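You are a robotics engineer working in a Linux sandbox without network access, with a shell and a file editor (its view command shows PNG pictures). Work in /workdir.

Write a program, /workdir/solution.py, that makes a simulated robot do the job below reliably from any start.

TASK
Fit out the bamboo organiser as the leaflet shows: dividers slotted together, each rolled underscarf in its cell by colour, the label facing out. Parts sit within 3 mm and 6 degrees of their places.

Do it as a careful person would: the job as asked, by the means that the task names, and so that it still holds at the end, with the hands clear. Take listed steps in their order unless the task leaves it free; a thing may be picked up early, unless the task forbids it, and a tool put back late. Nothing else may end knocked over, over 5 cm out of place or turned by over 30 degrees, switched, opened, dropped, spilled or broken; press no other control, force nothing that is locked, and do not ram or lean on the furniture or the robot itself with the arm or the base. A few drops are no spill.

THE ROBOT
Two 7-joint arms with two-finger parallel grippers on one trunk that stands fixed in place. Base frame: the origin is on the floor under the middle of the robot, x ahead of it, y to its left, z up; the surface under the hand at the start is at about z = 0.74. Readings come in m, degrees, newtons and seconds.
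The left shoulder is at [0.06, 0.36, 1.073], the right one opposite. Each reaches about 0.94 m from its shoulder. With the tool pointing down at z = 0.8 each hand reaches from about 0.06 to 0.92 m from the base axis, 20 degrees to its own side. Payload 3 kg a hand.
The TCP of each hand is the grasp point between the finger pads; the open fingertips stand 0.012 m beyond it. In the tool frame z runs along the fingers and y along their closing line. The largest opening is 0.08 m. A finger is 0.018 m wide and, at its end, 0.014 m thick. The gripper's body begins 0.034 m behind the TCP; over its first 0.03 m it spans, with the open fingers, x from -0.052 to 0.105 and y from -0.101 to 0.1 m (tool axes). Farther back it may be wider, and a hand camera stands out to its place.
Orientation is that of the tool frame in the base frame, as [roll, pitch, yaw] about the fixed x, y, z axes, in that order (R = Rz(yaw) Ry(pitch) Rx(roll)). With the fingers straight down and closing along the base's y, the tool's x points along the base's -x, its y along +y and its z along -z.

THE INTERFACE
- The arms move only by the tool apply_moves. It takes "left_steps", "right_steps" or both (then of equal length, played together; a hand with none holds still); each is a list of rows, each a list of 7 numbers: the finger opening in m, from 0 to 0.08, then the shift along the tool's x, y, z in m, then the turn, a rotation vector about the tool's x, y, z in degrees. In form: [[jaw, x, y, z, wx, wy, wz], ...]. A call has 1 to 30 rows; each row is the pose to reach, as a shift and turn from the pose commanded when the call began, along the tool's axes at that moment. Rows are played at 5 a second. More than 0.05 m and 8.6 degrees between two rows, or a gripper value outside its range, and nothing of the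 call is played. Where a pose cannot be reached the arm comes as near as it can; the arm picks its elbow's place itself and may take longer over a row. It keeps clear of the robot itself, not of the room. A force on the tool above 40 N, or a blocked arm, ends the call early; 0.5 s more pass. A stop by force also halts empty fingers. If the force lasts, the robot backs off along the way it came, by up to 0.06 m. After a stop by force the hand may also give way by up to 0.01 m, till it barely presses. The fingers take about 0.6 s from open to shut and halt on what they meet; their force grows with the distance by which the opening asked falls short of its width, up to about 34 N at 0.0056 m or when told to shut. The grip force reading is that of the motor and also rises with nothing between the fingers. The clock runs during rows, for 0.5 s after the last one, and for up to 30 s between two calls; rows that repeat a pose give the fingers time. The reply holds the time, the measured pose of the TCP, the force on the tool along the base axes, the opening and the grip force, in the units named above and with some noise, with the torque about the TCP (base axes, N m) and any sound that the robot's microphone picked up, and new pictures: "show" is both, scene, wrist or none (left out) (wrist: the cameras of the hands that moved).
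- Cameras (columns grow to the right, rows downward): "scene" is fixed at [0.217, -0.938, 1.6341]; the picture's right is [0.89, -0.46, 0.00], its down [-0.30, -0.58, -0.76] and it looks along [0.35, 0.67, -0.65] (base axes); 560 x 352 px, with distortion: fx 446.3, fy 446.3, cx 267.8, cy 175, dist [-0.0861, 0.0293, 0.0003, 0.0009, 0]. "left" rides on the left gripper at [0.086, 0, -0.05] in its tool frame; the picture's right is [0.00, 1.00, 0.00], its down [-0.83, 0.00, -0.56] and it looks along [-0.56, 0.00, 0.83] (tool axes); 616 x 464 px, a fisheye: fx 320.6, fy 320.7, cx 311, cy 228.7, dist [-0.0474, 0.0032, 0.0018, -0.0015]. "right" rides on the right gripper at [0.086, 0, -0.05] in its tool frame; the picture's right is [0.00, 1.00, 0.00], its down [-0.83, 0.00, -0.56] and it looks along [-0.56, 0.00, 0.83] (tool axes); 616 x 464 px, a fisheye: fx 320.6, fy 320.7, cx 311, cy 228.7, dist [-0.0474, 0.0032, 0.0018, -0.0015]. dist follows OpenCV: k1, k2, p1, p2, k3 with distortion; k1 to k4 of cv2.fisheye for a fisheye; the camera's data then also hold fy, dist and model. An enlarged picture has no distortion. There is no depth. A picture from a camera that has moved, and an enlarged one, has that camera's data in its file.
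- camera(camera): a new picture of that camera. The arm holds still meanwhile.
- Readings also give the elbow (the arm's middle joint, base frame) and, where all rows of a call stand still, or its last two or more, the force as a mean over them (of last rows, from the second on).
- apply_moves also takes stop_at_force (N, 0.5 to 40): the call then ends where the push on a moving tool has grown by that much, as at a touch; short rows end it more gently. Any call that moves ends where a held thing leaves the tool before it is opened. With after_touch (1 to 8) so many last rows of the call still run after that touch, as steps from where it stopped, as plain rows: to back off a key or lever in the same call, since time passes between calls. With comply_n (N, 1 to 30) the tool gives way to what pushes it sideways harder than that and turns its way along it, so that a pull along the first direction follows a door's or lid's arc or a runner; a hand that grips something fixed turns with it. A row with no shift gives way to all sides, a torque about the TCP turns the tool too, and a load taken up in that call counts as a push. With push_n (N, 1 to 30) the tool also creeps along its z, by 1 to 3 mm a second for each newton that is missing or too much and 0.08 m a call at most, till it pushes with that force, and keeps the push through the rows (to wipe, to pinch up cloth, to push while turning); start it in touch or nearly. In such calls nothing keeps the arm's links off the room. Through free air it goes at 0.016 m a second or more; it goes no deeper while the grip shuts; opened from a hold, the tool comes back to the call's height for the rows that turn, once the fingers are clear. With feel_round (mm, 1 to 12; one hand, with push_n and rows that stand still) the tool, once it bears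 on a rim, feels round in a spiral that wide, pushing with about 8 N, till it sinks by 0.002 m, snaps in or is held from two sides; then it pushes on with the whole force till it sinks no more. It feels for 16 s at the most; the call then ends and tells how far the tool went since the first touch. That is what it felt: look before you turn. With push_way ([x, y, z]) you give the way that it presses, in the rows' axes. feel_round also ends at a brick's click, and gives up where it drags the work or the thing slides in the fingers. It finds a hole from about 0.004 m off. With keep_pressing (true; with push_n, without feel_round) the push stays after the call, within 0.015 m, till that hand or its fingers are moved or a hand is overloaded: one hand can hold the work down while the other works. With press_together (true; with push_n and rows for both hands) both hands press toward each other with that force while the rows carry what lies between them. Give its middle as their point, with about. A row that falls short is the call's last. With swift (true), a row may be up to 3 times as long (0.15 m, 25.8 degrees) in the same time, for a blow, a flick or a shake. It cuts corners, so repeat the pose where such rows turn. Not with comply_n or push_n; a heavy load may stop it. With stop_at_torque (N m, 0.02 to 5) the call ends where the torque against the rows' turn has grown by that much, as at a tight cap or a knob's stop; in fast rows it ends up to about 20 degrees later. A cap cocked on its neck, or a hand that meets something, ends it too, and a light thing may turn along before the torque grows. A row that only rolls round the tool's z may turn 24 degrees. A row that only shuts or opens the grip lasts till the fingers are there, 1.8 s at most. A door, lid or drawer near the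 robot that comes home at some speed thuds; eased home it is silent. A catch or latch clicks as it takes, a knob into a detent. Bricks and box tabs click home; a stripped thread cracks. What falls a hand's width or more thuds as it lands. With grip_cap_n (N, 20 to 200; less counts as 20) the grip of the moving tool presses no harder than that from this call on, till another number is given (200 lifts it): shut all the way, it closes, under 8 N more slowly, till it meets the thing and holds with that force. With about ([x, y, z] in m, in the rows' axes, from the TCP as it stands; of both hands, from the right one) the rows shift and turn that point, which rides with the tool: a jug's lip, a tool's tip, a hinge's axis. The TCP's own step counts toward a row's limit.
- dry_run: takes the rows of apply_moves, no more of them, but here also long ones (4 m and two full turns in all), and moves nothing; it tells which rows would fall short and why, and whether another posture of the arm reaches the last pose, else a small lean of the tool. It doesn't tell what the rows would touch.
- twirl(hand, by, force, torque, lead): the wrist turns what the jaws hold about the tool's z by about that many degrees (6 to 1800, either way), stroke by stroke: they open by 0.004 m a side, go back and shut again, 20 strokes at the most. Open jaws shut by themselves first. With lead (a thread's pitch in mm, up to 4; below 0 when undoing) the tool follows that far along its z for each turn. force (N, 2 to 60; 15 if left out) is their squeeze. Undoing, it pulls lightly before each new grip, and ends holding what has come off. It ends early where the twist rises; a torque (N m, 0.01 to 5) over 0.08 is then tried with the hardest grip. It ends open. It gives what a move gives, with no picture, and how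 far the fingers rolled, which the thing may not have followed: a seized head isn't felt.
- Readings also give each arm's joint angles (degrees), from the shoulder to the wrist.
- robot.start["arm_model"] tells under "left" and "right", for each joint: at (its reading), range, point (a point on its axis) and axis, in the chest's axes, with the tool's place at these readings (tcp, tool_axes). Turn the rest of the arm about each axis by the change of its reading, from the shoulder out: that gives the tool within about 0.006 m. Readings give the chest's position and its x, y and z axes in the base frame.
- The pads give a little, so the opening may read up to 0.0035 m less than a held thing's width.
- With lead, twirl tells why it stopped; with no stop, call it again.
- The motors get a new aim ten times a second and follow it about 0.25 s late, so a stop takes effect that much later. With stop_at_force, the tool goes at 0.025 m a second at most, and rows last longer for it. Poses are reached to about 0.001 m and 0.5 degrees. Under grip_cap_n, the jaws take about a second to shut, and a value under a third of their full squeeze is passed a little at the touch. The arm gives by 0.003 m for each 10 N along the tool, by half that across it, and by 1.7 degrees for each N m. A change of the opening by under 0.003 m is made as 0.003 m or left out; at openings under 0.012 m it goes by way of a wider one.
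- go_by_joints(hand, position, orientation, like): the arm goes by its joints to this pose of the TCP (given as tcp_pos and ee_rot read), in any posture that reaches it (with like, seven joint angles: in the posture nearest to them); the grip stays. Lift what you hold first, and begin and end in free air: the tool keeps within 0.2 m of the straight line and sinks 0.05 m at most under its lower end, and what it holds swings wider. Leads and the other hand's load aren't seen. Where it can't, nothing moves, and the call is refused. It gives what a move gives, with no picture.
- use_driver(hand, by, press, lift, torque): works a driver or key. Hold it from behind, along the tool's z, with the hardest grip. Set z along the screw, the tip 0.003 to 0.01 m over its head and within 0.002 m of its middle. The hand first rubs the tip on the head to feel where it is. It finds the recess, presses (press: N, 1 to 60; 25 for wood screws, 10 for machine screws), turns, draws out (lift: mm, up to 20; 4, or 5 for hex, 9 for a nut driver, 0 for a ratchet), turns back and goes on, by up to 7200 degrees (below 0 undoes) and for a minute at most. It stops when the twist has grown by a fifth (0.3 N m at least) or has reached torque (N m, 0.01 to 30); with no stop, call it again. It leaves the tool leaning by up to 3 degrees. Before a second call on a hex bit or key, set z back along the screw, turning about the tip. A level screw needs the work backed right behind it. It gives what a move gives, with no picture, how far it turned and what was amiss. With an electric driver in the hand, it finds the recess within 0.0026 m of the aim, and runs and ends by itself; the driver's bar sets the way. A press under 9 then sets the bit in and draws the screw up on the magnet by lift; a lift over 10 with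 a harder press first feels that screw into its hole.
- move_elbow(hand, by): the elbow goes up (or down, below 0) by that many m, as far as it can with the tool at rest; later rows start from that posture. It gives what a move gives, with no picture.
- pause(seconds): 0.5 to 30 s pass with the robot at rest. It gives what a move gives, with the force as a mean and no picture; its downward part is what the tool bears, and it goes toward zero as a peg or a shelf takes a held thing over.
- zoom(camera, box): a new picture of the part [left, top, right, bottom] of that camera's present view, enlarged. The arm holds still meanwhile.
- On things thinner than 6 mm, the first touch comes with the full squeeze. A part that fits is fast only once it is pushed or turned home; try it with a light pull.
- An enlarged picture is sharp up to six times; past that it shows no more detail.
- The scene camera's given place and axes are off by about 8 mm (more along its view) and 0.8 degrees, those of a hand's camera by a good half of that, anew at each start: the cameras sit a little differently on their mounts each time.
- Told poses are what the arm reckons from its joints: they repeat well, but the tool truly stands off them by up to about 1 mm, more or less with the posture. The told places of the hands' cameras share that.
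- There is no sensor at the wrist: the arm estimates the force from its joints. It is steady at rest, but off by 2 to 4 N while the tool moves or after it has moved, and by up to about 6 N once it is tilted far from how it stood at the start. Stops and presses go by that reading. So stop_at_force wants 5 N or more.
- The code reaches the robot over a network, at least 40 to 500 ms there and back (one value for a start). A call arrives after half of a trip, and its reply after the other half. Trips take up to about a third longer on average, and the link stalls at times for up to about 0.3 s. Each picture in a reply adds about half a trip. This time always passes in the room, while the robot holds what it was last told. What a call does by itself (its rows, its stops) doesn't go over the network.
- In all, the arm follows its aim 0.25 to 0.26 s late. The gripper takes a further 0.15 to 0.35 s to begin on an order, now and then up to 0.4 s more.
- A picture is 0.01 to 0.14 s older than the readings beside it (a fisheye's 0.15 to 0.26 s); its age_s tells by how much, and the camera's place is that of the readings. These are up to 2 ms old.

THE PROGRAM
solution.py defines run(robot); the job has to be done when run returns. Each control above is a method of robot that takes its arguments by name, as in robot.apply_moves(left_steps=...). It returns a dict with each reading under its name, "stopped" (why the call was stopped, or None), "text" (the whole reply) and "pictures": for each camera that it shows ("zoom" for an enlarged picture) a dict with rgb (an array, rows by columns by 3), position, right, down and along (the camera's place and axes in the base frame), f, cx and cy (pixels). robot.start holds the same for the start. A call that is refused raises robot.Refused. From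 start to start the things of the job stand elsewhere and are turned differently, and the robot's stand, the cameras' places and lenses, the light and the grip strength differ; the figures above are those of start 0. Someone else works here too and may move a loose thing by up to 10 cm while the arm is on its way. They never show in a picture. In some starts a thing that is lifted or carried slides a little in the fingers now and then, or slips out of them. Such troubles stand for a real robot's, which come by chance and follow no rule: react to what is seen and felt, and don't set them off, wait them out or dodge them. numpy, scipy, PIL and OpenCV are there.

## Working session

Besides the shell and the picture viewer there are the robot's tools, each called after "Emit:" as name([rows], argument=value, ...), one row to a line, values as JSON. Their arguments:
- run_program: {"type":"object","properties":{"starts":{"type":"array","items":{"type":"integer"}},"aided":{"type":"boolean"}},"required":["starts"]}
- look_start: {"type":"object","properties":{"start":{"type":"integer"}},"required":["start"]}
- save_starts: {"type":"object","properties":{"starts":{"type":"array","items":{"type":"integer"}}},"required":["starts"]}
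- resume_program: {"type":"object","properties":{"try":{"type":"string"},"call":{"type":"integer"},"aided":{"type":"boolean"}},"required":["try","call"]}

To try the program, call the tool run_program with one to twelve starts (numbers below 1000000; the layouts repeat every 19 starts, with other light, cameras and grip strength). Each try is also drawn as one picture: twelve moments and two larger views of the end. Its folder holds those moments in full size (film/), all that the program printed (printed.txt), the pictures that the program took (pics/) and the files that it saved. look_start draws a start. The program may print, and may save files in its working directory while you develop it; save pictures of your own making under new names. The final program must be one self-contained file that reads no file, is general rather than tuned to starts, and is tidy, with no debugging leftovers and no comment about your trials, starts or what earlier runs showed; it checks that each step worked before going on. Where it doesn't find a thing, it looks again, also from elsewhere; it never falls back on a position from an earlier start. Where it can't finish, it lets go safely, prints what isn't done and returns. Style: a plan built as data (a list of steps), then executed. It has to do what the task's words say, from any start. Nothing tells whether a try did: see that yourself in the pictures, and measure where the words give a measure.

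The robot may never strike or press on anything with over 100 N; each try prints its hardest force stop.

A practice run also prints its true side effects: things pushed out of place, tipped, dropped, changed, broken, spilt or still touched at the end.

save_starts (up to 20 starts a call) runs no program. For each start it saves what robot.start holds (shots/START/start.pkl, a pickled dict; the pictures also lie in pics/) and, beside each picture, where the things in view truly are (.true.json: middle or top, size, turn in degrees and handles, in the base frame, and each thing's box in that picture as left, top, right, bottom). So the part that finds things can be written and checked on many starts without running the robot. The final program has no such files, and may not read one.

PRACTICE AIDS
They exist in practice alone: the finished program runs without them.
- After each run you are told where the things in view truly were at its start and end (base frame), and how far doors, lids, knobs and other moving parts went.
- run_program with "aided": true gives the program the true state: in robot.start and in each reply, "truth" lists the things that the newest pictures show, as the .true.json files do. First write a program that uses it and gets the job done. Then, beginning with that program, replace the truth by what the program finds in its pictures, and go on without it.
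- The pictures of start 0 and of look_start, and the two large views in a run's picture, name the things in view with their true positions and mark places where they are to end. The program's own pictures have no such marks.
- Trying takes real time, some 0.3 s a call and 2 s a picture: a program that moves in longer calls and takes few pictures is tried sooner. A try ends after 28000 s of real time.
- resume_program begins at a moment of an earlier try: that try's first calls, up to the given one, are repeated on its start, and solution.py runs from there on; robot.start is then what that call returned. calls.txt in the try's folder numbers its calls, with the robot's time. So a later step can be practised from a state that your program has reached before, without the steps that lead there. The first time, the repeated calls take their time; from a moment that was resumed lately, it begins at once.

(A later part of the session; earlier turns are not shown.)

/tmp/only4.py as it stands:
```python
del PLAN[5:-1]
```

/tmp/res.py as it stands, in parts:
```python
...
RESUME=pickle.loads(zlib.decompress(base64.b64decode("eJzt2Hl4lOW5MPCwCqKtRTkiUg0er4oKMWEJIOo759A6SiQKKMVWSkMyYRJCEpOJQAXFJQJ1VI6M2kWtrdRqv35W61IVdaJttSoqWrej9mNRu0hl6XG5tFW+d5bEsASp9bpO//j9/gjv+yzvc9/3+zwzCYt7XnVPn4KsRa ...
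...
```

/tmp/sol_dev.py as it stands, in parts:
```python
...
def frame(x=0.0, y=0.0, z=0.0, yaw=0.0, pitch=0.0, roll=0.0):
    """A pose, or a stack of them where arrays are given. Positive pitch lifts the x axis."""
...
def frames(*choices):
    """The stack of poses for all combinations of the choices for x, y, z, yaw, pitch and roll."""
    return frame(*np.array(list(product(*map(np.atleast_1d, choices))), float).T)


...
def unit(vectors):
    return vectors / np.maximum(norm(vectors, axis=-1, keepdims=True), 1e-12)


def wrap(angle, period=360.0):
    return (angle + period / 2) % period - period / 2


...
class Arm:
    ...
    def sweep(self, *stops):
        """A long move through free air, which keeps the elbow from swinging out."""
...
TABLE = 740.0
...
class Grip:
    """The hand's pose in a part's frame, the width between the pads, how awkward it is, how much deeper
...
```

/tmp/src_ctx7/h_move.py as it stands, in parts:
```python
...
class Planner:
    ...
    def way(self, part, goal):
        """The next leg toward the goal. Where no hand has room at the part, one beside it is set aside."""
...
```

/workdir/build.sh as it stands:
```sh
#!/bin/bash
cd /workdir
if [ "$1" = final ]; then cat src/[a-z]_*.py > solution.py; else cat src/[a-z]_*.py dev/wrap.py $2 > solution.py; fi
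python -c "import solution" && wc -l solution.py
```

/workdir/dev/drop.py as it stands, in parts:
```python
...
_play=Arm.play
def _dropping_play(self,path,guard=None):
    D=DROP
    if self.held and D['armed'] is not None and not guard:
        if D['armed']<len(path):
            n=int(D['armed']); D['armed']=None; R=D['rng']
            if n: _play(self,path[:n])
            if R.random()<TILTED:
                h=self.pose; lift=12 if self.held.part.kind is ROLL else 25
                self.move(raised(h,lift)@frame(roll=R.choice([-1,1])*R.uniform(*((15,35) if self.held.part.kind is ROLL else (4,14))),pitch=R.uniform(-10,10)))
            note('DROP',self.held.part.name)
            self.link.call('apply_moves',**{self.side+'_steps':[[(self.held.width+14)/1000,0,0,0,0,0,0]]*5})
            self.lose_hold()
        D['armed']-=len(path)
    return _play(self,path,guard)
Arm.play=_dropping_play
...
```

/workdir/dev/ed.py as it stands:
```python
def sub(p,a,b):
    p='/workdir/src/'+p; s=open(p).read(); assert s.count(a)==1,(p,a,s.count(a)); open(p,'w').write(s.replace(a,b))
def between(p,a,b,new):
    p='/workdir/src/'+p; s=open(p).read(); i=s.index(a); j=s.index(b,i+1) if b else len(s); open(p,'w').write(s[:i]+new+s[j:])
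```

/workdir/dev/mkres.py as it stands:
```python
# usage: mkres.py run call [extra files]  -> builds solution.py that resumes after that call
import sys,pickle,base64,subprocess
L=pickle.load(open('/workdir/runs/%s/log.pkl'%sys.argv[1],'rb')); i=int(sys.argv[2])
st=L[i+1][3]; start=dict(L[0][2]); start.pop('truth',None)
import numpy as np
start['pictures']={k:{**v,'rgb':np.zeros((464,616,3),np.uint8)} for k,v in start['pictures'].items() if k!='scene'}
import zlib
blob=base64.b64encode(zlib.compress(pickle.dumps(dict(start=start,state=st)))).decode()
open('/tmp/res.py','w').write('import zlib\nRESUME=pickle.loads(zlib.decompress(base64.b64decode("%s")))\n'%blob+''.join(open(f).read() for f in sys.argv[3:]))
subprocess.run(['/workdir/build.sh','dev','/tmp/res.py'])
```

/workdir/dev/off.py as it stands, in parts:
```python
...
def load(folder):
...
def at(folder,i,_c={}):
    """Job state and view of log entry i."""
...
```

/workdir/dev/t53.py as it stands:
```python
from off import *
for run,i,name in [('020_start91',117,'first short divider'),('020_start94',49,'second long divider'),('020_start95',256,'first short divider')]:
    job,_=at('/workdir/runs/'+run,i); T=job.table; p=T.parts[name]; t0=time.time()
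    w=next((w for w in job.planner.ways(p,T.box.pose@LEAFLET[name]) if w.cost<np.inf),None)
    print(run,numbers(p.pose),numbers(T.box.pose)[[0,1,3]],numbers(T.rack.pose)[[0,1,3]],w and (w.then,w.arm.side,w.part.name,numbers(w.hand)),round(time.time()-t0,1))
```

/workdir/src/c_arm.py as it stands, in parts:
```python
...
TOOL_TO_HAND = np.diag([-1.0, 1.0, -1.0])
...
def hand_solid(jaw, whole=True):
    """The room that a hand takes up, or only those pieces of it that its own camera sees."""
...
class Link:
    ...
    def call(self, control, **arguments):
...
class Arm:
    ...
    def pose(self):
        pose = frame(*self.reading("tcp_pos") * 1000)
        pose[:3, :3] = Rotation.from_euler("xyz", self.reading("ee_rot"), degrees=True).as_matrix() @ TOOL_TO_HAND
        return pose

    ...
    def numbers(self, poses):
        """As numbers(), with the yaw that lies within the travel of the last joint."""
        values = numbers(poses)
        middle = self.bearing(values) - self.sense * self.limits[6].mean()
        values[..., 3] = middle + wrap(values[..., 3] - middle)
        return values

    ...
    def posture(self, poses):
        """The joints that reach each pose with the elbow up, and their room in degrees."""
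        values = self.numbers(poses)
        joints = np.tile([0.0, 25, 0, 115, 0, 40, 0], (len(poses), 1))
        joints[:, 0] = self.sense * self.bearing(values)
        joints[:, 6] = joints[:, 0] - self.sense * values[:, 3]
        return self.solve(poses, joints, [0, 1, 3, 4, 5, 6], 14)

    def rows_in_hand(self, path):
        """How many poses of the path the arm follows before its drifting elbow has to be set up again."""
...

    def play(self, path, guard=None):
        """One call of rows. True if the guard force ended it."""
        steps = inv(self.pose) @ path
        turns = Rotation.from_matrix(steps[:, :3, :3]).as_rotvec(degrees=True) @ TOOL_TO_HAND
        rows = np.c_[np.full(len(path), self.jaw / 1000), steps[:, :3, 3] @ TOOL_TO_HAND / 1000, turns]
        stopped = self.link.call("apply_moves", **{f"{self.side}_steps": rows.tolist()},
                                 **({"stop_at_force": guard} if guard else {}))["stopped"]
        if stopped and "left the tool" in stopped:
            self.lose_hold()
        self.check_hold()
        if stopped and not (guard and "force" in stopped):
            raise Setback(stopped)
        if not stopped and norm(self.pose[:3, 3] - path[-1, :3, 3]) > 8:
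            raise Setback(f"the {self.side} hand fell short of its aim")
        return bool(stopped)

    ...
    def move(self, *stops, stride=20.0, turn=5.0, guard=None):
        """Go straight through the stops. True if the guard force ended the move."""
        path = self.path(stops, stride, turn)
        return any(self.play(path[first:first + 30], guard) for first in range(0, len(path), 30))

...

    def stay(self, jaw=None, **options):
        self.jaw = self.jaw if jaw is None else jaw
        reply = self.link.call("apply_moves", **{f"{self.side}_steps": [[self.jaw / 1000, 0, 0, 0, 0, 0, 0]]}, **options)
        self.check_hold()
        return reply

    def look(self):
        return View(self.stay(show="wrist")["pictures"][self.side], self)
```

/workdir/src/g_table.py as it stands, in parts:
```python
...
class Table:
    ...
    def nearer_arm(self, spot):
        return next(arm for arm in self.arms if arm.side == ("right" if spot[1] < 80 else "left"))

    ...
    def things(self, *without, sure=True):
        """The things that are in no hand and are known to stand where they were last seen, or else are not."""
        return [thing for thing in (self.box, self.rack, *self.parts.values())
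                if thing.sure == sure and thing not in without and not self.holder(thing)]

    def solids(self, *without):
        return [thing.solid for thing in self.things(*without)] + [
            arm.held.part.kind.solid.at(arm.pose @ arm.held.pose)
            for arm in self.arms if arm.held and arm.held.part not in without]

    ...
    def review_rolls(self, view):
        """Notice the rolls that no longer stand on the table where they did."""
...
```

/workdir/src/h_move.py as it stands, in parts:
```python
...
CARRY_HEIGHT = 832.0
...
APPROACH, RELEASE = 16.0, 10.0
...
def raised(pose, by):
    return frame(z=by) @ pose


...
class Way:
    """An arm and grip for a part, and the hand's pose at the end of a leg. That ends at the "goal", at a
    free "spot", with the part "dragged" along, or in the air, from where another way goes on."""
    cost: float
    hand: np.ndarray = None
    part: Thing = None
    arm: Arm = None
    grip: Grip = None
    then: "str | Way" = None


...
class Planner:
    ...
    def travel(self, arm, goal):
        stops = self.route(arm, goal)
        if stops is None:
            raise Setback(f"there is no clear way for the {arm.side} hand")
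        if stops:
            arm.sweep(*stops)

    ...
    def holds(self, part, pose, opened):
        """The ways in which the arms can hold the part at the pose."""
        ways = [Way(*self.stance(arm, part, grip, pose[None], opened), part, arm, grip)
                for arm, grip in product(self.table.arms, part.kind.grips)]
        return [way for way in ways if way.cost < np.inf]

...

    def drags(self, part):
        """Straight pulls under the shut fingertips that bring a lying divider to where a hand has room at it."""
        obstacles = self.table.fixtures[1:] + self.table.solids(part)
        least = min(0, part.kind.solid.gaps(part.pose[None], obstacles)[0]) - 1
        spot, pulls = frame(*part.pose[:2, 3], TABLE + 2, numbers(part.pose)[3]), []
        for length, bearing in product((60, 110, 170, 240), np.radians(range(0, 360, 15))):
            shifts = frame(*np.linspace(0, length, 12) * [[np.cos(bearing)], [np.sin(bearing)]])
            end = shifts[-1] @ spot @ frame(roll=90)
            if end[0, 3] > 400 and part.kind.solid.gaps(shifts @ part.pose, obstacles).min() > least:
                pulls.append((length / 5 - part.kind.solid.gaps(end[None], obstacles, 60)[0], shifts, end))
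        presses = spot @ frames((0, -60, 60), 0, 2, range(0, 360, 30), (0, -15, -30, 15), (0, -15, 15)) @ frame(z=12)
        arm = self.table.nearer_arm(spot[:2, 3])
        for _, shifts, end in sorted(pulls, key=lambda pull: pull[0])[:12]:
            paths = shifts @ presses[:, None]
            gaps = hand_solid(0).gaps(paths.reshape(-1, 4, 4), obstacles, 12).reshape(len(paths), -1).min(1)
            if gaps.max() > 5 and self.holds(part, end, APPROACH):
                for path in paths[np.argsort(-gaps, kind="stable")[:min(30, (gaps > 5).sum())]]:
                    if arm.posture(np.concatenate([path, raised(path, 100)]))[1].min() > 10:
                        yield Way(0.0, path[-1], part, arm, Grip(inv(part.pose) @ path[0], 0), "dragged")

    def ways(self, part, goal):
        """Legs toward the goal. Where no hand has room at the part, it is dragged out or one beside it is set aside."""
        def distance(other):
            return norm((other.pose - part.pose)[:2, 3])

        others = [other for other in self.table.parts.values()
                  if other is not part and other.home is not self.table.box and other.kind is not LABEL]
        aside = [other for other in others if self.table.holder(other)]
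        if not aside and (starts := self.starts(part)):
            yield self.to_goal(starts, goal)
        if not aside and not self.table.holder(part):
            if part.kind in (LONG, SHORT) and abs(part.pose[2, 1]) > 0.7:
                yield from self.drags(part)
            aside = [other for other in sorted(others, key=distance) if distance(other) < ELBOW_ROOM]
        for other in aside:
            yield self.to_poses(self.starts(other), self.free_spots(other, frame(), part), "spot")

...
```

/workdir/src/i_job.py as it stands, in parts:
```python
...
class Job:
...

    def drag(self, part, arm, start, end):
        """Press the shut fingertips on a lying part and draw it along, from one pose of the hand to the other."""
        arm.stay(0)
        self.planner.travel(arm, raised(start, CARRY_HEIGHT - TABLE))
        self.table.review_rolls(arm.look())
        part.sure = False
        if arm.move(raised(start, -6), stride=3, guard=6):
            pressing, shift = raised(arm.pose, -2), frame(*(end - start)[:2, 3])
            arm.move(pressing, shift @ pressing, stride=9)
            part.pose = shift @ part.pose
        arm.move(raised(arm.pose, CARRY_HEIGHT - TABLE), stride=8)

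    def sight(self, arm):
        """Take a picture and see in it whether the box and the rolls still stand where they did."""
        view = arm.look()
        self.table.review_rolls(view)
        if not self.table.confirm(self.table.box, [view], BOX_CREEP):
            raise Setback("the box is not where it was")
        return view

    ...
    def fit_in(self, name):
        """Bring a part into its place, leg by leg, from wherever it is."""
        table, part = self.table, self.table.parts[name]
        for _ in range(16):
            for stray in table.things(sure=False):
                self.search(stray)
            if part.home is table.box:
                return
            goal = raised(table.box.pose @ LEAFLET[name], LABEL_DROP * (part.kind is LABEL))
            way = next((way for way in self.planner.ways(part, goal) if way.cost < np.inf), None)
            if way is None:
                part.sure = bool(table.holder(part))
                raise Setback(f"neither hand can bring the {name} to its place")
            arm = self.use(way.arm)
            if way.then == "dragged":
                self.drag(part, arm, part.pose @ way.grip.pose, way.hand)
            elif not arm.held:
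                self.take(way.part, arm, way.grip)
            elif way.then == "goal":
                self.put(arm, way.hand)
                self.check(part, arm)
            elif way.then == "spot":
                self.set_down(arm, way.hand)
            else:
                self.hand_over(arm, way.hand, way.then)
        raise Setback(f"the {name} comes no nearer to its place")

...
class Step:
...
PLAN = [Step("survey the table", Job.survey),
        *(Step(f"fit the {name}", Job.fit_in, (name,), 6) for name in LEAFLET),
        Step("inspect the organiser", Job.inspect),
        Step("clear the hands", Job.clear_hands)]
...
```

Emit:
resume_program(try="020_start91", call=116, aided=true)

```text
start 91: the program ran to its end; ended at 678 s after 120 calls; force stops 0; side effects: none; picture: runs/021_start91/film.png
truly, at the start (base frame, m): bamboo organiser middle [0.672, 0.076, 0.765], turned 172.0 degrees; long divider middle [0.593, 0.394, 0.765], turned 38.0 degrees; short divider middle [0.639, 0.334, 0.765], turned 38.0 degrees; long divider middle [0.616, 0.364, 0.765], turned 38.0 degrees; short divider middle [0.662, 0.304, 0.765], turned 38.0 degrees; label card middle [0.685, 0.274, 0.768], turned 38.0 degrees; rolled underscarf middle [0.626, -0.23, 0.774], turned 114.0 degrees; rolled underscarf middle [0.788, -0.306, 0.774], turned 118.0 degrees; rolled underscarf middle [0.52, -0.097, 0.774], turned -5.0 degrees; rolled underscarf middle [0.751, -0.098, 0.774], turned 77.0 degrees; rolled underscarf middle [0.381, -0.163, 0.774], turned 164.0 degrees; rolled underscarf middle [0.622, -0.076, 0.774], turned -55.0 degrees; rolled underscarf middle [0.456, -0.195, 0.774], turned 106.0 degrees; rolled underscarf middle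 [0.667, -0.318, 0.774], turned -4.0 degrees; rolled underscarf middle [0.811, -0.232, 0.774], turned 78.0 degrees; divider rack middle [0.639, 0.334, 0.748], turned -52.0 degrees
truly, at the end (base frame, m): bamboo organiser middle [0.673, 0.075, 0.765], turned 173.0 degrees; long divider middle [0.676, 0.1, 0.768], turned -7.0 degrees; short divider middle [0.705, 0.068, 0.768], turned -97.0 degrees; long divider middle [0.669, 0.045, 0.768], turned -7.0 degrees; short divider middle [0.641, 0.077, 0.768], turned -97.0 degrees; label card middle [0.686, 0.274, 0.768], turned 38.0 degrees; rolled underscarf middle [0.626, -0.23, 0.774], turned 114.0 degrees; rolled underscarf middle [0.788, -0.306, 0.774], turned 118.0 degrees; rolled underscarf middle [0.52, -0.097, 0.774], turned -5.0 degrees; rolled underscarf middle [0.751, -0.098, 0.774], turned 77.0 degrees; rolled underscarf middle [0.381, -0.163, 0.774], turned 164.0 degrees; rolled underscarf middle [0.622, -0.076, 0.774], turned -55.0 degrees; rolled underscarf middle [0.456, -0.195, 0.774], turned 106.0 degrees; rolled underscarf middle [0.667, -0.318, 0.774], turned -4.0 degrees; rolled underscarf middle [0.811, -0.232, 0.774], turned 78.0 degrees
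#50 fit the first short divider: stopped in row 25 (left hand): the arm was blocked (forearm on something outside); the commanded pose is now the measured one
#120 All parts are seen to sit in their places.
#120 cpu 48 real 177
```

```bash
cd /workdir/dev; cat trace.py | head -30; python -W ignore trace.py 021_start91 0 56 | cut -c1-210; cat ../runs/021_start91/notes.txt
```

```text
# part pose (believed) in the box frame after each call, with truth at pictures
from off import *
def word(n): return 'rolled' if 'roll' in n else 'long' if 'long' in n else 'short divider' if 'short' in n else 'label'
f='/workdir/runs/'+sys.argv[1]; L=pickle.load(open(f+'/log.pkl','rb'))
for i in range(int(sys.argv[2]),min(int(sys.argv[3])+1,len(L))):
    n,kw,r,st=L[i]
    if 'left_tcp_pos' not in r: print(i,n,str(r)[:100]); continue
    job,v=at(f,i); T=job.table
    a=job.left if 'left_steps' in kw or kw.get('hand')=='left' else job.right
    s='%d %s %2d%s'%(i,a.side[0],len(kw.get(a.side+'_steps',[])),'G' if 'stop_at_force' in kw else ' ')
    if a.held:
        N=numbers(inv(T.box.pose)@a.pose@a.held.pose); s+=' part %s inhand %s'%(N.round(1),numbers(a.held.pose)[[0,1,2,4]].round(1))
    else: s+=' hand %s'%numbers(a.pose).round(0)
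    s+=' F%s w%.1f'%(np.array(r[a.side+'_force']),a.width)
    if r['stopped']: s+=' STOP '+r['stopped'][11:17]+r['stopped'][28:45]
    if v and a.held and v.truth:
        P=a.pose@a.held.pose; c=[t for t in v.truth if word(a.held.part.name) in t['name']]; b=[t for t in v.truth if 'bamboo' in t['name']]
        if c:
            t=min(c,key=lambda t:norm(np.array(t['centre'])*1000-P[:3,3]))
            s+='\n      true inhand %s tilt %s'%(transform(inv(a.pose),np.array(t['centre'])*1000).round(1),t['tilt'])
        if b: s+=' true box %s'%numbers(inv(T.box.pose)@tpose(b[0]))[:4].round(1)
    print(s)
#14 cand (0.214, [677.0, 213.0, 742.0, -6.0, 0.0, -84.0]) 0.33
#14 found first short divider [677.4 213.8 742.   -5.7  -0.  -90. ] True
#31 cand (0.228, [669.0, 215.0, 743.0, -6.0, -0.0, -86.0]) 0.32
#31 found first short divider [669.8 215.7 742.   -5.7  -0.  -90. ] True
#45 cand (0.183, [659.0, 220.0, 743.0, -6.0, -0.0, -94.0]) 0.23
#45 found first short divider [659.3 219.7 742.   -5.7   0.  -90. ] True
#60 cand (0.219, [643.0, 220.0, 743.0, -6.0, -0.0, -85.0]) 0.32
#60 found first short divider [643.3 221.  742.   -5.6  -0.  -90. ] True
#75 cand (0.217, [633.0, 226.0, 742.0, -5.0, -0.0, -93.0]) 0.3
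#75 found first short divider [632.8 225.8 742.   -5.5   0.  -90. ] True
#91 cand (0.215, [615.0, 231.0, 743.0, -6.0, -0.0, -86.0]) 0.29
#91 found first short divider [615.1 232.2 742.   -5.9  -0.  -90. ] True
#119 check first short divider 0.66 209 [0.  0.2 0.4 0.  0.1 0. ]Traceback (most recent call last):
  File "/workdir/dev/trace.py", line 8, in <module>
    job,v=at(f,i); T=job.table
          ~~^^^^^
  File "/workdir/dev/off.py", line 57, in at
    for n,(p,su,h) in st['things'].items(): by[n].pose,by[n].sure,by[n].home=p,su,by.get(h)
                      ~~^^^^^^^^^^
TypeError: 'NoneType' object is not subscriptable
```

View /workdir/runs/021_start91/film.png

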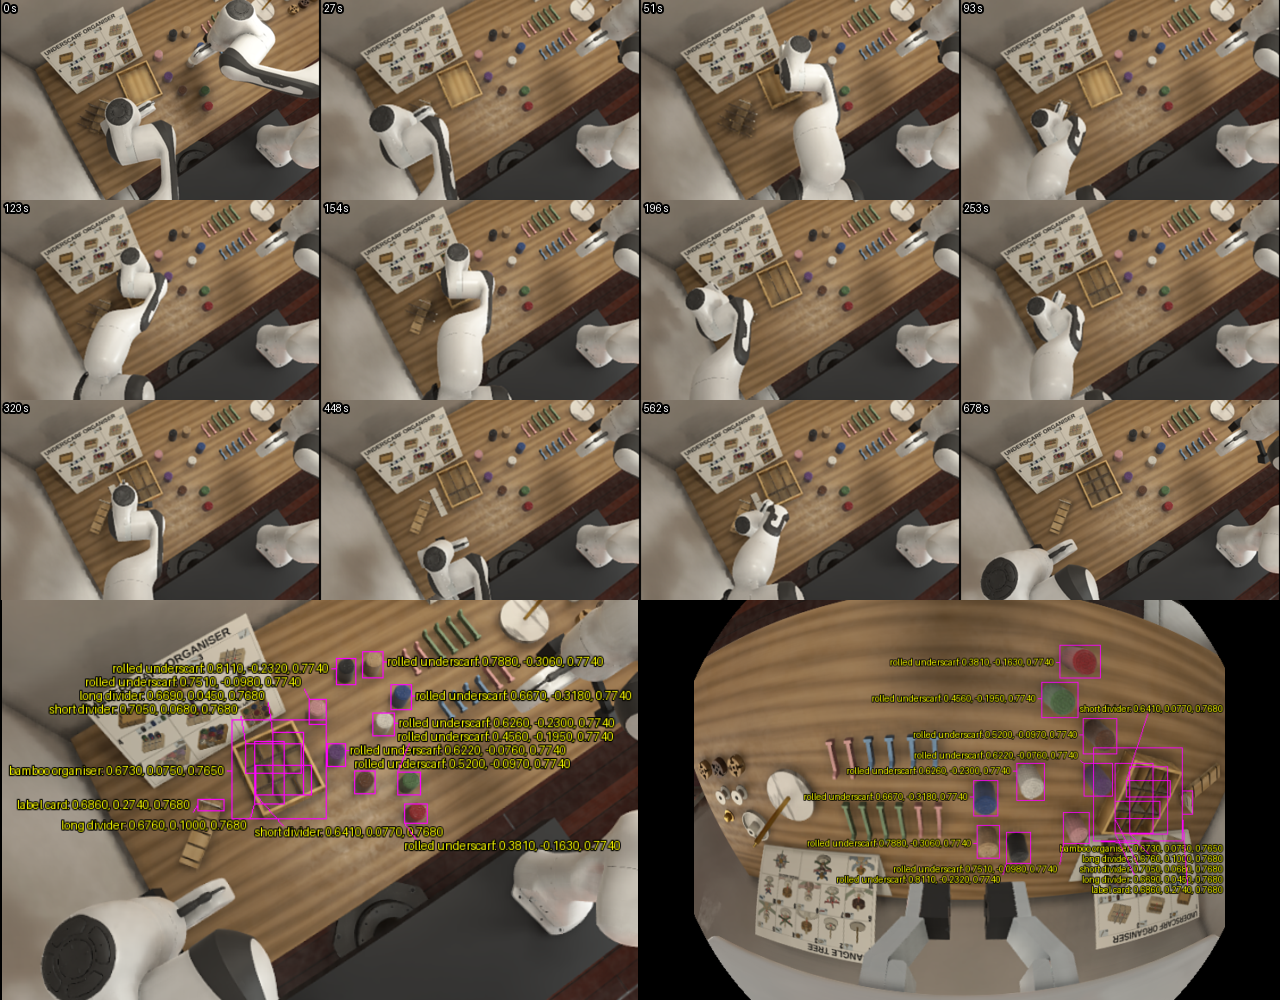

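```bash
cd /workdir/dev; python -W ignore trace.py 021_start91 1 54 | cut -c1-170 | awk 'NR<=24 || NR>=44'; python - <<'E'
import pickle
L=pickle.load(open('/workdir/runs/021_start91/log.pkl','rb'))
for i in range(46,53): print(i,L[i][0],L[i][2]['left_joint angles'],L[i][2]['left_elbow'],L[i][2]['left_tcp_pos'],L[i][2]['left_ee_rot'])
print(L[3][3]['arms']['left'][2])
E
```

```text
1 l  1  hand [636. 206. 928. -15.  12.  -0.] F[2.2 2.4 0.2] w0.0
2 l 24  hand [618. 223. 846. 114. -30. -15.] F[ 2.2 -0.9  1.5] w0.0
3 l  1  hand [617. 224. 846. 114. -30. -15.] F[ 1.8 -0.8  1. ] w0.0
4 l 30G hand [617. 223. 762. 114. -30. -15.] F[-0.6  0.2  2.2] w0.0 STOP row 30): the force on t
5 l 14  hand [507. 224. 760. 114. -30. -15.] F[ 1.8 -1.   1.2] w0.0
6 l 12  hand [507. 224. 851. 114. -30. -15.] F[ 0.1 -0.4  0.4] w0.0
7 l 21  hand [609. 203. 928. -16. -14.  -0.] F[ 0.6  0.1 -0.6] w0.0
8 l  1  hand [609. 203. 929. -16. -14.  -0.] F[ 0.5 -0.1 -0.5] w0.0
9 l 13  hand [563. 193. 931.  64.   6.  -0.] F[1.9 0.3 0.3] w0.0
10 l  1  hand [563. 193. 931.  64.   6.   0.] F[1.9 0.4 0.3] w0.0
11 l 21  hand [575. 236. 931. -96.   6.   0.] F[0.2 0.  0.9] w0.0
12 l  1  hand [575. 236. 931. -96.   6.   0.] F[0.2 0.  0.9] w0.0
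13 l 11  hand [535. 225. 928. -16.  12.   0.] F[0.4 0.6 0.7] w0.0
14 l  1  hand [535. 225. 928. -16.  12.   0.] F[0.5 0.1 0.9] w0.0
15 l  1  hand [535. 225. 928. -16.  12.   0.] F[0.4 0.2 1. ] w0.0
16 l  0  hand [535. 225. 928. -16.  12.   0.] F[0.6 0.2 1.1] w0.0
17 l 24  hand [610. 224. 850. 109. -28. -14.] F[-0.9  0.9  2.7] w0.0
18 l  0  hand [613. 223. 846. 114. -30. -15.] F[-0.7  0.7  0.8] w0.0
19 l  1  hand [612. 225. 846. 114. -30. -15.] F[-0.3  0.4  1.1] w0.0
20 l  1  hand [612. 225. 846. 114. -30. -15.] F[-0.2  0.4  1.1] w0.0
21 l 30G hand [612. 224. 761. 114. -30. -15.] F[ 2.7 -0.5  3. ] w0.0 STOP row 30): the force on t
22 l 20  hand [448. 267. 759. 114. -30. -15.] F[1.  0.7 2. ] w0.0
23 l 12  hand [448. 268. 851. 114. -30. -15.] F[ 0.8 -0.8  0.7] w0.0
24 l 21  hand [550. 249. 928. -13. -14.  -0.] F[ 0.5  1.1 -0.7] w0.0
44 l 11  hand [422. 281. 932. -12.   4.  -0.] F[2.  2.1 0.4] w0.0
45 l  1  hand [422. 281. 932. -12.   4.  -0.] F[1.9 2.2 0.5] w0.0
46 l  1  hand [422. 281. 932. -12.   4.  -0.] F[2.  2.1 0.5] w0.0
47 l 13  hand [598. 230. 847.  54. -15. -15.] F[-0.4  1.7  1.7] w0.0
48 l  1  hand [598. 230. 847.  54. -15. -15.] F[-0.3  1.8  1.7] w0.0
49 l 30G hand [599. 230. 761.  54. -15. -15.] F[ 1.9 -0.6  1.5] w0.0 STOP row 30): the force on t
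50 l 28  hand [406. 229. 759.  54. -15. -15.] F[ 0.9  1.2 -0.1] w0.0 STOP row 25): the arm was bl
51 l 18  hand [405. 230. 900.  54. -15. -15.] F[0.3 0.7 1.5] w0.0
52 l  0  hand [432. 228. 902.  49. -15. -14.] F[0.7 0.7 1.7] w0.0
53 l 11  hand [697. 210. 927. -14. -14.   0.] F[-0.1  0.7  0.4] w0.0
54 l  1  hand [697. 210. 927. -13. -14.   0.] F[0.7 0.8 0.2] w0.0
46 apply_moves [2.6, -18.4, 11.0, 162.9, 6.6, 31.5, -4.8] [0.037, 0.345, 1.3981] [0.4223, 0.2811, 0.9319] [-179.9, 3.8, 167.6]
47 apply_moves [-1.2, 21.5, 12.9, 129.3, 35.3, 26.7, 35.5] [0.2509, 0.3459, 1.338] [0.5984, 0.2297, 0.8468] [-165.2, -15.2, -125.6]
48 apply_moves [-1.3, 21.4, 13.0, 129.4, 35.3, 26.6, 35.4] [0.25, 0.3459, 1.3381] [0.5983, 0.2299, 0.8472] [-165.2, -15.1, -125.8]
49 apply_moves [-3.1, 34.5, 15.8, 125.6, 39.9, 17.4, 28.1] [0.305, 0.3509, 1.2889] [0.5993, 0.2297, 0.7609] [-164.9, -15.1, -125.6]
50 apply_moves [-38.3, 36.9, 58.0, 153.5, 70.3, -11.8, -3.0] [0.2801, 0.445, 1.2991] [0.4055, 0.2287, 0.7592] [-164.8, -15.0, -125.6]
51 apply_moves [-31.4, -19.1, 53.3, 161.9, 65.7, 36.5, 21.5] [0.046, 0.274, 1.3878] [0.4054, 0.2295, 0.8997] [-164.8, -15.0, -125.5]
52 go_by_joints [16.7, -8.3, 0.5, 158.4, 42.2, 29.3, 30.4] [0.0942, 0.3488, 1.3978] [0.4315, 0.2276, 0.9025] [-165.9, -14.9, -131.5]
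413.0
```

```bash
cd /workdir/dev; cat > /tmp/e1.py <<'E'
from ed import *
sub('c_arm.py','''    def play(self, path, guard=None):
''','''    def play(self, path, guard=None, **options):
''')
sub('c_arm.py','''        stopped = self.link.call("apply_moves", **{f"{self.side}_steps": rows.tolist()},
                                 **({"stop_at_force": guard} if guard else {}))["stopped"]
''','''        options.update({f"{self.side}_steps": rows.tolist()}, **({"stop_at_force": guard} if guard else {}))
        stopped = self.link.call("apply_moves", **options)["stopped"]
''')
sub('c_arm.py','''if not stopped and norm(self.pose[:3, 3] - path[-1, :3, 3]) > 8:''','''if not stopped and norm(self.pose[:3, 3] - path[-1, :3, 3]) > (25 if "push_n" in options else 8):''')
sub('c_arm.py','''    def stay(self''','''    def wipe(self, shift, force):
        """Go along the table with a steady push down on it, as far as the elbow allows."""
        path = self.path([self.pose, shift @ self.pose], 9, 5)
        path = np.concatenate([path[[0] * 5], path[1:self.rows_in_hand(path)]])[:30]
        self.play(path, push_n=force, push_way=(-self.pose[2, :3] @ TOOL_TO_HAND).tolist())

    def stay(self''')
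sub('i_job.py','''            pressing, shift = raised(arm.pose, -2), frame(*(end - start)[:2, 3])
            arm.move(pressing, shift @ pressing, stride=9)
            part.pose = shift @ part.pose
''','''            arm.wipe(frame(*(end - start)[:2, 3]), 8)
            part.pose = frame(*(arm.pose - start)[:2, 3]) @ part.pose
''')
E
PYTHONPATH=. python /tmp/e1.py; sed -i 's/def _dropping_play(self,path,guard=None):/def _dropping_play(self,path,guard=None,**o):/; s/return _play(self,path,guard)/return _play(self,path,guard,**o)/' drop.py;  python mkres.py 020_start91 116 /tmp/only4.py
```

```text
1692 solution.py
```

Emit:
resume_program(try="020_start91", call=116, aided=true)

```text
start 91: the program ran to its end; ended at 675 s after 117 calls; force stops 0; side effects: none; picture: runs/022_start91/film.png
truly, at the start (base frame, m): bamboo organiser middle [0.672, 0.076, 0.765], turned 172.0 degrees; long divider middle [0.593, 0.394, 0.765], turned 38.0 degrees; short divider middle [0.639, 0.334, 0.765], turned 38.0 degrees; long divider middle [0.616, 0.364, 0.765], turned 38.0 degrees; short divider middle [0.662, 0.304, 0.765], turned 38.0 degrees; label card middle [0.685, 0.274, 0.768], turned 38.0 degrees; rolled underscarf middle [0.626, -0.23, 0.774], turned 114.0 degrees; rolled underscarf middle [0.788, -0.306, 0.774], turned 118.0 degrees; rolled underscarf middle [0.52, -0.097, 0.774], turned -5.0 degrees; rolled underscarf middle [0.751, -0.098, 0.774], turned 77.0 degrees; rolled underscarf middle [0.381, -0.163, 0.774], turned 164.0 degrees; rolled underscarf middle [0.622, -0.076, 0.774], turned -55.0 degrees; rolled underscarf middle [0.456, -0.195, 0.774], turned 106.0 degrees; rolled underscarf middle [0.667, -0.318, 0.774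], turned -4.0 degrees; rolled underscarf middle [0.811, -0.232, 0.774], turned 78.0 degrees; divider rack middle [0.639, 0.334, 0.748], turned -52.0 degrees
truly, at the end (base frame, m): bamboo organiser middle [0.673, 0.075, 0.765], turned 173.0 degrees; long divider middle [0.676, 0.1, 0.768], turned -7.0 degrees; short divider middle [0.705, 0.068, 0.768], turned -97.0 degrees; long divider middle [0.669, 0.045, 0.768], turned -7.0 degrees; short divider middle [0.641, 0.077, 0.768], turned -97.0 degrees; label card middle [0.685, 0.274, 0.768], turned 38.0 degrees; rolled underscarf middle [0.626, -0.23, 0.774], turned 114.0 degrees; rolled underscarf middle [0.788, -0.306, 0.774], turned 118.0 degrees; rolled underscarf middle [0.52, -0.097, 0.774], turned -5.0 degrees; rolled underscarf middle [0.751, -0.098, 0.774], turned 77.0 degrees; rolled underscarf middle [0.381, -0.163, 0.774], turned 164.0 degrees; rolled underscarf middle [0.622, -0.076, 0.774], turned -55.0 degrees; rolled underscarf middle [0.456, -0.195, 0.774], turned 106.0 degrees; rolled underscarf middle [0.667, -0.318, 0.774], turned -4.0 degrees; rolled underscarf middle [0.811, -0.232, 0.774], turned 78.0 degrees
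#117 All parts are seen to sit in their places.
#117 cpu 45 real 168
```

```bash
cd /workdir/dev; python -W ignore trace.py 022_start91 3 8 | cut -c1-170; cat ../runs/022_start91/notes.txt
```

```text
3 l  1  hand [618. 223. 846. 114. -30. -15.] F[ 2.  -0.8  1.3] w0.0
4 l 30G hand [617. 224. 762. 114. -30. -15.] F[-0.1 -0.1  2.4] w0.0 STOP row 30): the force on t
5 l 18  hand [510. 224. 758. 114. -30. -15.] F[ 9.4 -0.2  8.5] w0.0
6 l 12  hand [508. 224. 847. 114. -30. -15.] F[1.8 0.1 0.7] w0.0
7 l 21  hand [612. 203. 929. -16. -14.  -0.] F[-0.3  1.4 -1.6] w0.0
8 l  1  hand [612. 203. 929. -16. -14.  -0.] F[-0.3  1.4 -1.4] w0.0
#14 cand (0.237, [674.0, 212.0, 743.0, -6.0, -0.0, -84.0]) 0.34
#14 found first short divider [674.6 213.1 742.   -5.8  -0.  -90. ] True
#28 cand (0.218, [667.0, 213.0, 743.0, -6.0, -0.0, -86.0]) 0.32
#28 found first short divider [667.4 214.1 742.   -5.9  -0.  -90. ] True
#42 cand (0.229, [651.0, 220.0, 743.0, -5.0, -0.0, -92.0]) 0.33
#42 found first short divider [651.  219.9 742.   -5.4  -0.  -90. ] True
#57 cand (0.241, [636.0, 225.0, 743.0, -5.0, -0.0, -93.0]) 0.32
#57 found first short divider [636.3 225.  742.   -5.   -0.  -90. ] True
#71 cand (0.221, [618.0, 230.0, 743.0, -5.0, -0.0, -85.0]) 0.33
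#71 found first short divider [618.7 231.1 742.   -5.2  -0.  -90. ] True
#86 cand (0.25, [553.0, 224.0, 743.0, -8.0, -0.0, -91.0]) 0.34
#86 found first short divider [553.  223.7 742.   -8.3  -0.  -90. ] True
#116 check first short divider 0.65 205 [ 0.   0.4 -1.4 -0.  -0.1 -0. ]
```

```bash
cd /workdir/dev; cat > /tmp/e1.py <<'E'
from ed import *
sub('c_arm.py','''    def play(self, path, guard=None, **options):
''','''    def play(self, path, guard=None):
''')
sub('c_arm.py','''        options.update({f"{self.side}_steps": rows.tolist()}, **({"stop_at_force": guard} if guard else {}))
        stopped = self.link.call("apply_moves", **options)["stopped"]
''','''        stopped = self.link.call("apply_moves", **{f"{self.side}_steps": rows.tolist()},
                                 **({"stop_at_force": guard} if guard else {}))["stopped"]
''')
sub('c_arm.py','''(25 if "push_n" in options else 8):''','''8:''')
between('c_arm.py','''    def wipe(self''','''    def stay(self''','')
between('i_job.py','''    def drag(self''','''    def sight(self''','''    def push(self, part, arm, start, end):
        """Set the shut fingertips on the table beside a lying part and push it, as far as the elbow allows."""
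        arm.stay(0)
        self.planner.travel(arm, raised(start, CARRY_HEIGHT - TABLE))
        self.table.review_rolls(arm.look())
        part.sure = False
        if arm.move(raised(start, -6), stride=3, guard=7) and arm.pose[2, 3] - start[2, 3] < 3:
            skimming = raised(arm.pose, 1)
            path = arm.path([skimming, frame(*(end - start)[:2, 3]) @ skimming], 10, 5)
            arm.play(path[:max(1, arm.rows_in_hand(path))], guard=10)
            part.pose = frame(*(arm.pose - start)[:2, 3]) @ part.pose
            arm.move(frame(*-8 * unit((end - start)[:2, 3])) @ arm.pose)
        arm.move(raised(arm.pose, CARRY_HEIGHT - TABLE), stride=8)

''')
sub('i_job.py','''            if way.then == "dragged":
                self.drag(''','''            if way.then == "pushed":
                self.push(''')
sub('h_move.py','with the part "dragged" along','with the part "pushed" along')
sub('h_move.py','it is dragged out','it is pushed out')
sub('h_move.py','self.drags(part)','self.pushes(part)')
between('h_move.py','''    def drags(self, part):''','''    def ways(''','''    def pushes(self, part):
        """Straight pushes with the shut fingertips that bring a lying divider to where a hand has room at it."""
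        solid, obstacles = part.kind.solid, self.table.fixtures[1:] + self.table.solids(part)
        least = min(0, solid.gaps(part.pose[None], obstacles)[0]) - 1
        spot, options = frame(*part.pose[:2, 3], TABLE, numbers(part.pose)[3]), []
        for length, side, turn in product((80, 130, 180, 250), (0, 90, 180, 270), (0, -8, 8)):
            shifts = frame(*np.linspace(0, length, 12) * (spot @ frame(yaw=side + turn))[:2, :1])
            end = shifts[-2] @ spot @ frame(z=2, roll=90)
            if end[0, 3] > 400 and solid.gaps(shifts @ part.pose, obstacles).min() > least:
                behind = spot @ frame(yaw=side) @ frame(-solid.halves[0, 2 if side % 180 else 0] - 16)
                options.append((length / 5 + abs(turn) - solid.gaps(end[None], obstacles, 60)[0], shifts @ behind, end))
        leans = frames(0, 0, 0, range(0, 360, 30), (0, -15, -30, 15), (0, -15, 15))
        hands = leans @ frame(*(np.sign(leans[:, 2, :3].round(3)) * [9, 14, 12]).T)
        arm, shut = self.table.nearer_arm(spot[:2, 3]), hand_solid(0)
        for _, track, end in sorted(options, key=lambda option: option[0])[:12]:
            paths = track @ hands[:, None]
            gaps = shut.gaps(paths.reshape(-1, 4, 4), obstacles, 12).reshape(len(paths), -1).min(1)
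            gaps = np.minimum(gaps, shut.gaps(paths[:, 0], [part.solid]))
            if gaps.max() > 5 and self.holds(part, end, APPROACH):
                for path in paths[np.argsort(-gaps, kind="stable")[:min(30, (gaps > 5).sum())]]:
                    if arm.posture(np.concatenate([path, raised(path, 100)]))[1].min() > 10:
                        yield Way(0.0, path[-1], part, arm, Grip(inv(part.pose) @ path[0], 0), "pushed")

''')
E
PYTHONPATH=. python /tmp/e1.py; python -W ignore t53.py; python mkres.py 020_start91 116 /tmp/only4.py
```

```text
020_start91 [682.57 213.68 743.15  -5.78  -0.57 -91.62] [671.94  71.71 172.7 ] [638.92 334.32  37.54] None 0.6
020_start94 [ 623.    224.09  752.78  143.7    -0.08 -121.66] [601.64  62.79 -97.64] [665.61 332.85 -15.95] ('spot', 'left', 'second short divider', array([398.,  80., 775.,   0.,  -0.,   0.])) 0.8
020_start95 [673.99 196.77 742.74 151.9    0.56  83.66] [651.45  65.5  161.79] [568.93 332.02  -2.89] None 0.4
1692 solution.py
```

```bash
cd /workdir/dev; cat > t54.py <<'E'
from off import *
for run,i,name in [('020_start91',117,'first short divider'),('020_start94',49,'second long divider'),('020_start95',256,'first short divider')]:
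        job,_=at('/workdir/runs/'+run,i); T=job.table; part=T.parts[name]; self=job.planner
        solid, obstacles = part.kind.solid, self.table.fixtures[1:] + self.table.solids(part)
        names=['sheet','far','left']+[t.name for t in T.things(part)]
        least = min(0, solid.gaps(part.pose[None], obstacles)[0]) - 1
        spot, options = frame(*part.pose[:2, 3], TABLE, numbers(part.pose)[3]), []
        for length, side, turn in product((80, 130, 180, 250), (0, 90, 180, 270), (0, -8, 8)):
            shifts = frame(*np.linspace(0, length, 12) * (spot @ frame(yaw=side + turn))[:2, :1])
            end = shifts[-2] @ spot @ frame(z=2, roll=90)
            if end[0, 3] > 400 and solid.gaps(shifts @ part.pose, obstacles).min() > least:
                behind = spot @ frame(yaw=side) @ frame(-solid.halves[0, 2 if side % 180 else 0] - 16)
                options.append((length / 5 + abs(turn) - solid.gaps(end[None], obstacles, 60)[0], shifts @ behind, end,(length,side,turn)))
        leans = frames(0, 0, 0, range(0, 360, 15), (0, -15, -30,-45, 15,30), (0, -15, 15,-30,30))
        hands = leans @ frame(*(np.sign(leans[:, 2, :3].round(3)) * [9, 14, 12]).T)
        arm, shut = self.table.nearer_arm(spot[:2, 3]), hand_solid(0)
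        for _, track, end,w in sorted(options, key=lambda option: option[0])[:8]:
            paths = track @ hands[:, None]
            gaps = shut.gaps(paths.reshape(-1, 4, 4), obstacles, 12).reshape(len(paths), -1).min(1)
            g2=shut.gaps(paths[:, 0], [part.solid]); g=np.minimum(gaps,g2); k=g.argmax()
            print(run[-2:],w,len(self.holds(part, end, APPROACH)),gaps.max().round(1),g.max().round(1),numbers(leans[k])[3:].round(),[n for n,o in zip(names,obstacles) if shut.gaps(paths[k],[o]).min()<5])
E
python -W ignore t54.py
```

```text
91 (250, 180, 0) 16 -5 -5.0 [180.  -0.   0.] ['sheet', 'box', 'second short divider', 'label']
91 (180, 180, -8) 12 -5 -5.0 [180.  -0.   0.] ['sheet', 'box', 'rack', 'second short divider', 'label']
91 (130, 180, 0) 8 -5 -5.0 [180.  -0.   0.] ['sheet', 'box', 'second short divider', 'label']
91 (80, 180, 0) 4 -5 -5.0 [180.  -0.   0.] ['sheet', 'box', 'label']
91 (180, 180, 0) 12 -5 -5.0 [180.  -0.   0.] ['sheet', 'box', 'second short divider', 'label']
91 (80, 180, 8) 4 -5 -5.0 [180.  -0.   0.] ['sheet', 'box', 'first long divider', 'label']
91 (250, 180, 8) 16 -5 -5.0 [180.  -0.   0.] ['sheet', 'box', 'first long divider', 'second short divider', 'label']
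91 (80, 180, -8) 4 -5 -5.0 [180.  -0.   0.] ['sheet', 'box', 'label']
94 (180, 0, 8) 7 -3 -3.0 [90. -0.  0.] ['box', 'second short divider', 'label']
94 (250, 0, 8) 4 -3 -3.0 [90. -0.  0.] ['box', 'second short divider', 'label']
94 (250, 0, 0) 4 -3 -3.0 [90. -0.  0.] ['box', 'first short divider', 'second short divider', 'label']
94 (180, 0, 0) 3 -3 -3.0 [90. -0.  0.] ['box', 'first short divider', 'second short divider', 'label']
94 (80, 0, 8) 4 -3 -3.0 [105.  -0.   0.] ['box', 'second short divider', 'label']
94 (80, 0, 0) 1 -3 -3.0 [90. -0.  0.] ['box', 'second short divider', 'label']
94 (130, 0, 8) 5 -3 -3.0 [90. -0.  0.] ['box', 'second short divider', 'label']
94 (130, 0, 0) 2 -3 -3.0 [90. -0.  0.] ['box', 'first short divider', 'second short divider', 'label']
95 (250, 270, 0) 3 -8 -8.0 [15. -0.  0.] ['box', 'first long divider', 'second short divider', 'label']
95 (80, 270, 0) 6 -8 -8.0 [15. -0.  0.] ['box', 'first long divider', 'second short divider', 'label']
95 (80, 270, 8) 4 -8 -8.0 [15. -0.  0.] ['box', 'first long divider', 'second short divider', 'label']
95 (250, 270, 8) 3 -8 -8.0 [15. -0.  0.] ['box', 'first long divider', 'second short divider', 'label']
95 (130, 270, 8) 5 -8 -8.0 [15. -0.  0.] ['box', 'first long divider', 'second short divider', 'label']
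95 (80, 270, -8) 6 -8 -8.0 [15. -0.  0.] ['box', 'first long divider', 'second short divider', 'label']
95 (180, 270, 8) 4 -8 -8.0 [15. -0.  0.] ['box', 'first long divider', 'second short divider', 'label']
95 (180, 270, 0) 4 -8 -8.0 [15. -0.  0.] ['box', 'first long divider', 'second short divider', 'label']
```

```bash
cd /workdir/dev; python -W ignore trace.py 022_start91 1 88 | cut -c1-170 | grep -A1 'G hand.*STOP'; python -W ignore trace.py 021_start91 1 90 | cut -c1-170 | grep -A1 'G hand.*STOP'
```

```text
4 l 30G hand [617. 224. 762. 114. -30. -15.] F[-0.1 -0.1  2.4] w0.0 STOP row 30): the force on t
5 l 18  hand [510. 224. 758. 114. -30. -15.] F[ 9.4 -0.2  8.5] w0.0
--
18 l 30G hand [610. 223. 762. 114. -30. -15.] F[-0.5 -0.2  2.7] w0.0 STOP row 30): the force on t
19 l 24  hand [447. 266. 758. 114. -30. -16.] F[8.6 0.  6.4] w0.0
--
32 l 30G hand [607. 225. 761.  54. -15. -15.] F[-0.2  0.5  1. ] w0.0 STOP row 30): the force on t
33 l 21  hand [472. 261. 757.  54. -14. -15.] F[11.5 -2.6 10.2] w0.0
--
46 l 30G hand [590. 229. 759.  24.  -0. -15.] F[1.5 1.  2.2] w0.0 STOP row 30): the force on t
47 l 23  hand [437. 269. 755.  24.   0. -15.] F[ 8.3 -2.6  7.2] w0.0
--
61 l 30G hand [575. 234. 759.  25.  -0. -15.] F[ 2.3 -0.1  3.1] w0.0 STOP row 30): the force on t
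62 l 17  hand [474. 261. 755.  25.   0. -15.] F[ 8.5 -3.   8.4] w0.0
--
76 l 30G hand [614. 234. 762. 115. -30. -15.] F[ 0.2 -0.1  4.1] w0.0 STOP row 30): the force on t
77 l 24  hand [443. 235. 758. 115. -30. -15.] F[ 1.9 -0.1  1.3] w0.0
4 l 30G hand [617. 223. 762. 114. -30. -15.] F[-0.6  0.2  2.2] w0.0 STOP row 30): the force on t
5 l 14  hand [507. 224. 760. 114. -30. -15.] F[ 1.8 -1.   1.2] w0.0
--
21 l 30G hand [612. 224. 761. 114. -30. -15.] F[ 2.7 -0.5  3. ] w0.0 STOP row 30): the force on t
22 l 20  hand [448. 267. 759. 114. -30. -15.] F[1.  0.7 2. ] w0.0
--
35 l 30G hand [610. 226. 761.  55. -15. -15.] F[0.4 0.3 1.4] w0.0 STOP row 30): the force on t
36 l 28  hand [378. 288. 758.  54. -15. -15.] F[2.3 0.6 1.8] w0.0
--
49 l 30G hand [599. 230. 761.  54. -15. -15.] F[ 1.9 -0.6  1.5] w0.0 STOP row 30): the force on t
50 l 28  hand [406. 229. 759.  54. -15. -15.] F[ 0.9  1.2 -0.1] w0.0 STOP row 25): the arm was bl
--
64 l 30G hand [583. 230. 759.  25.  -0. -15.] F[0.7 1.6 3.2] w0.0 STOP row 30): the force on t
65 l 20  hand [419. 273. 756.  25.  -0. -15.] F[2.6 0.7 1.4] w0.0
--
80 l  3G hand [572. 234. 759.  24.  -0. -15.] F[1.2 1.2 2.7] w0.0 STOP row 2 : the force on th
81 l 20  hand [407. 278. 757.  24.  -0. -15.] F[2.2 0.3 1.4] w0.0
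```

```bash
cd /workdir/dev; cat > /tmp/xp.py <<'E'
def _exp(job):
    arm=job.left; part=job.table.parts['first short divider']
    def true():
        r=arm.stay(show='wrist'); c=[t for t in r['truth'] if 'short' in t['name'] and t['centre'][2]<0.75]
        return frame(*np.array(c[0]['centre'])*1000,wrap(c[0]['yaw'],180))
    arm.stay(0); p=true()
    for yaw,pitch,roll,F in ((0,0,0,8),(0,-20,0,8),(0,-30,0,6),(0,0,4,8),(0,-15,8,8),(0,0,0,4),(0,0,15,4)):
        start=p@frame(-50,0,2)@frame(0,0,0,yaw,pitch,roll)@frame(z=12)
        arm.sweep(raised(arm.pose,max(0,850-arm.pose[2,3])),raised(start,90)); arm.move(raised(start,-6),stride=3,guard=6); a=arm.pose
        d=frame(-12,22)
        path=arm.path([a,d@a],6,5); path=np.concatenate([path[[0]*5],path]); steps=inv(a)@path
        rows=np.c_[np.zeros(len(path)),steps[:,:3,3]@TOOL_TO_HAND/1000,np.zeros((len(path),3))]
        r=arm.link.call('apply_moves',left_steps=rows.tolist(),push_n=F,push_way=(-a[2,:3]@TOOL_TO_HAND).tolist())
        b=arm.pose; arm.move(raised(b,110),stride=10); q=true()
        print((yaw,pitch,roll,F),'hand',(b-a)[:3,3].round(1),'part',(q-p)[:3,3].round(1),numbers(q)[3].round(),r['left_force']); p=q
PLAN[:]=[Step(RESUME['state']['step'],_exp,(),1)]
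E
python mkres.py 022_start91 86 /tmp/xp.py; head -3 ../runs/022_start91/calls.txt; tail -2 ../runs/022_start91/calls.txt
```

```text
1707 solution.py
1 1.9 s apply_moves
2 3.6 s apply_moves
3 4.7 s apply_moves
232 669.3 s apply_moves
233 674.3 s apply_moves
```

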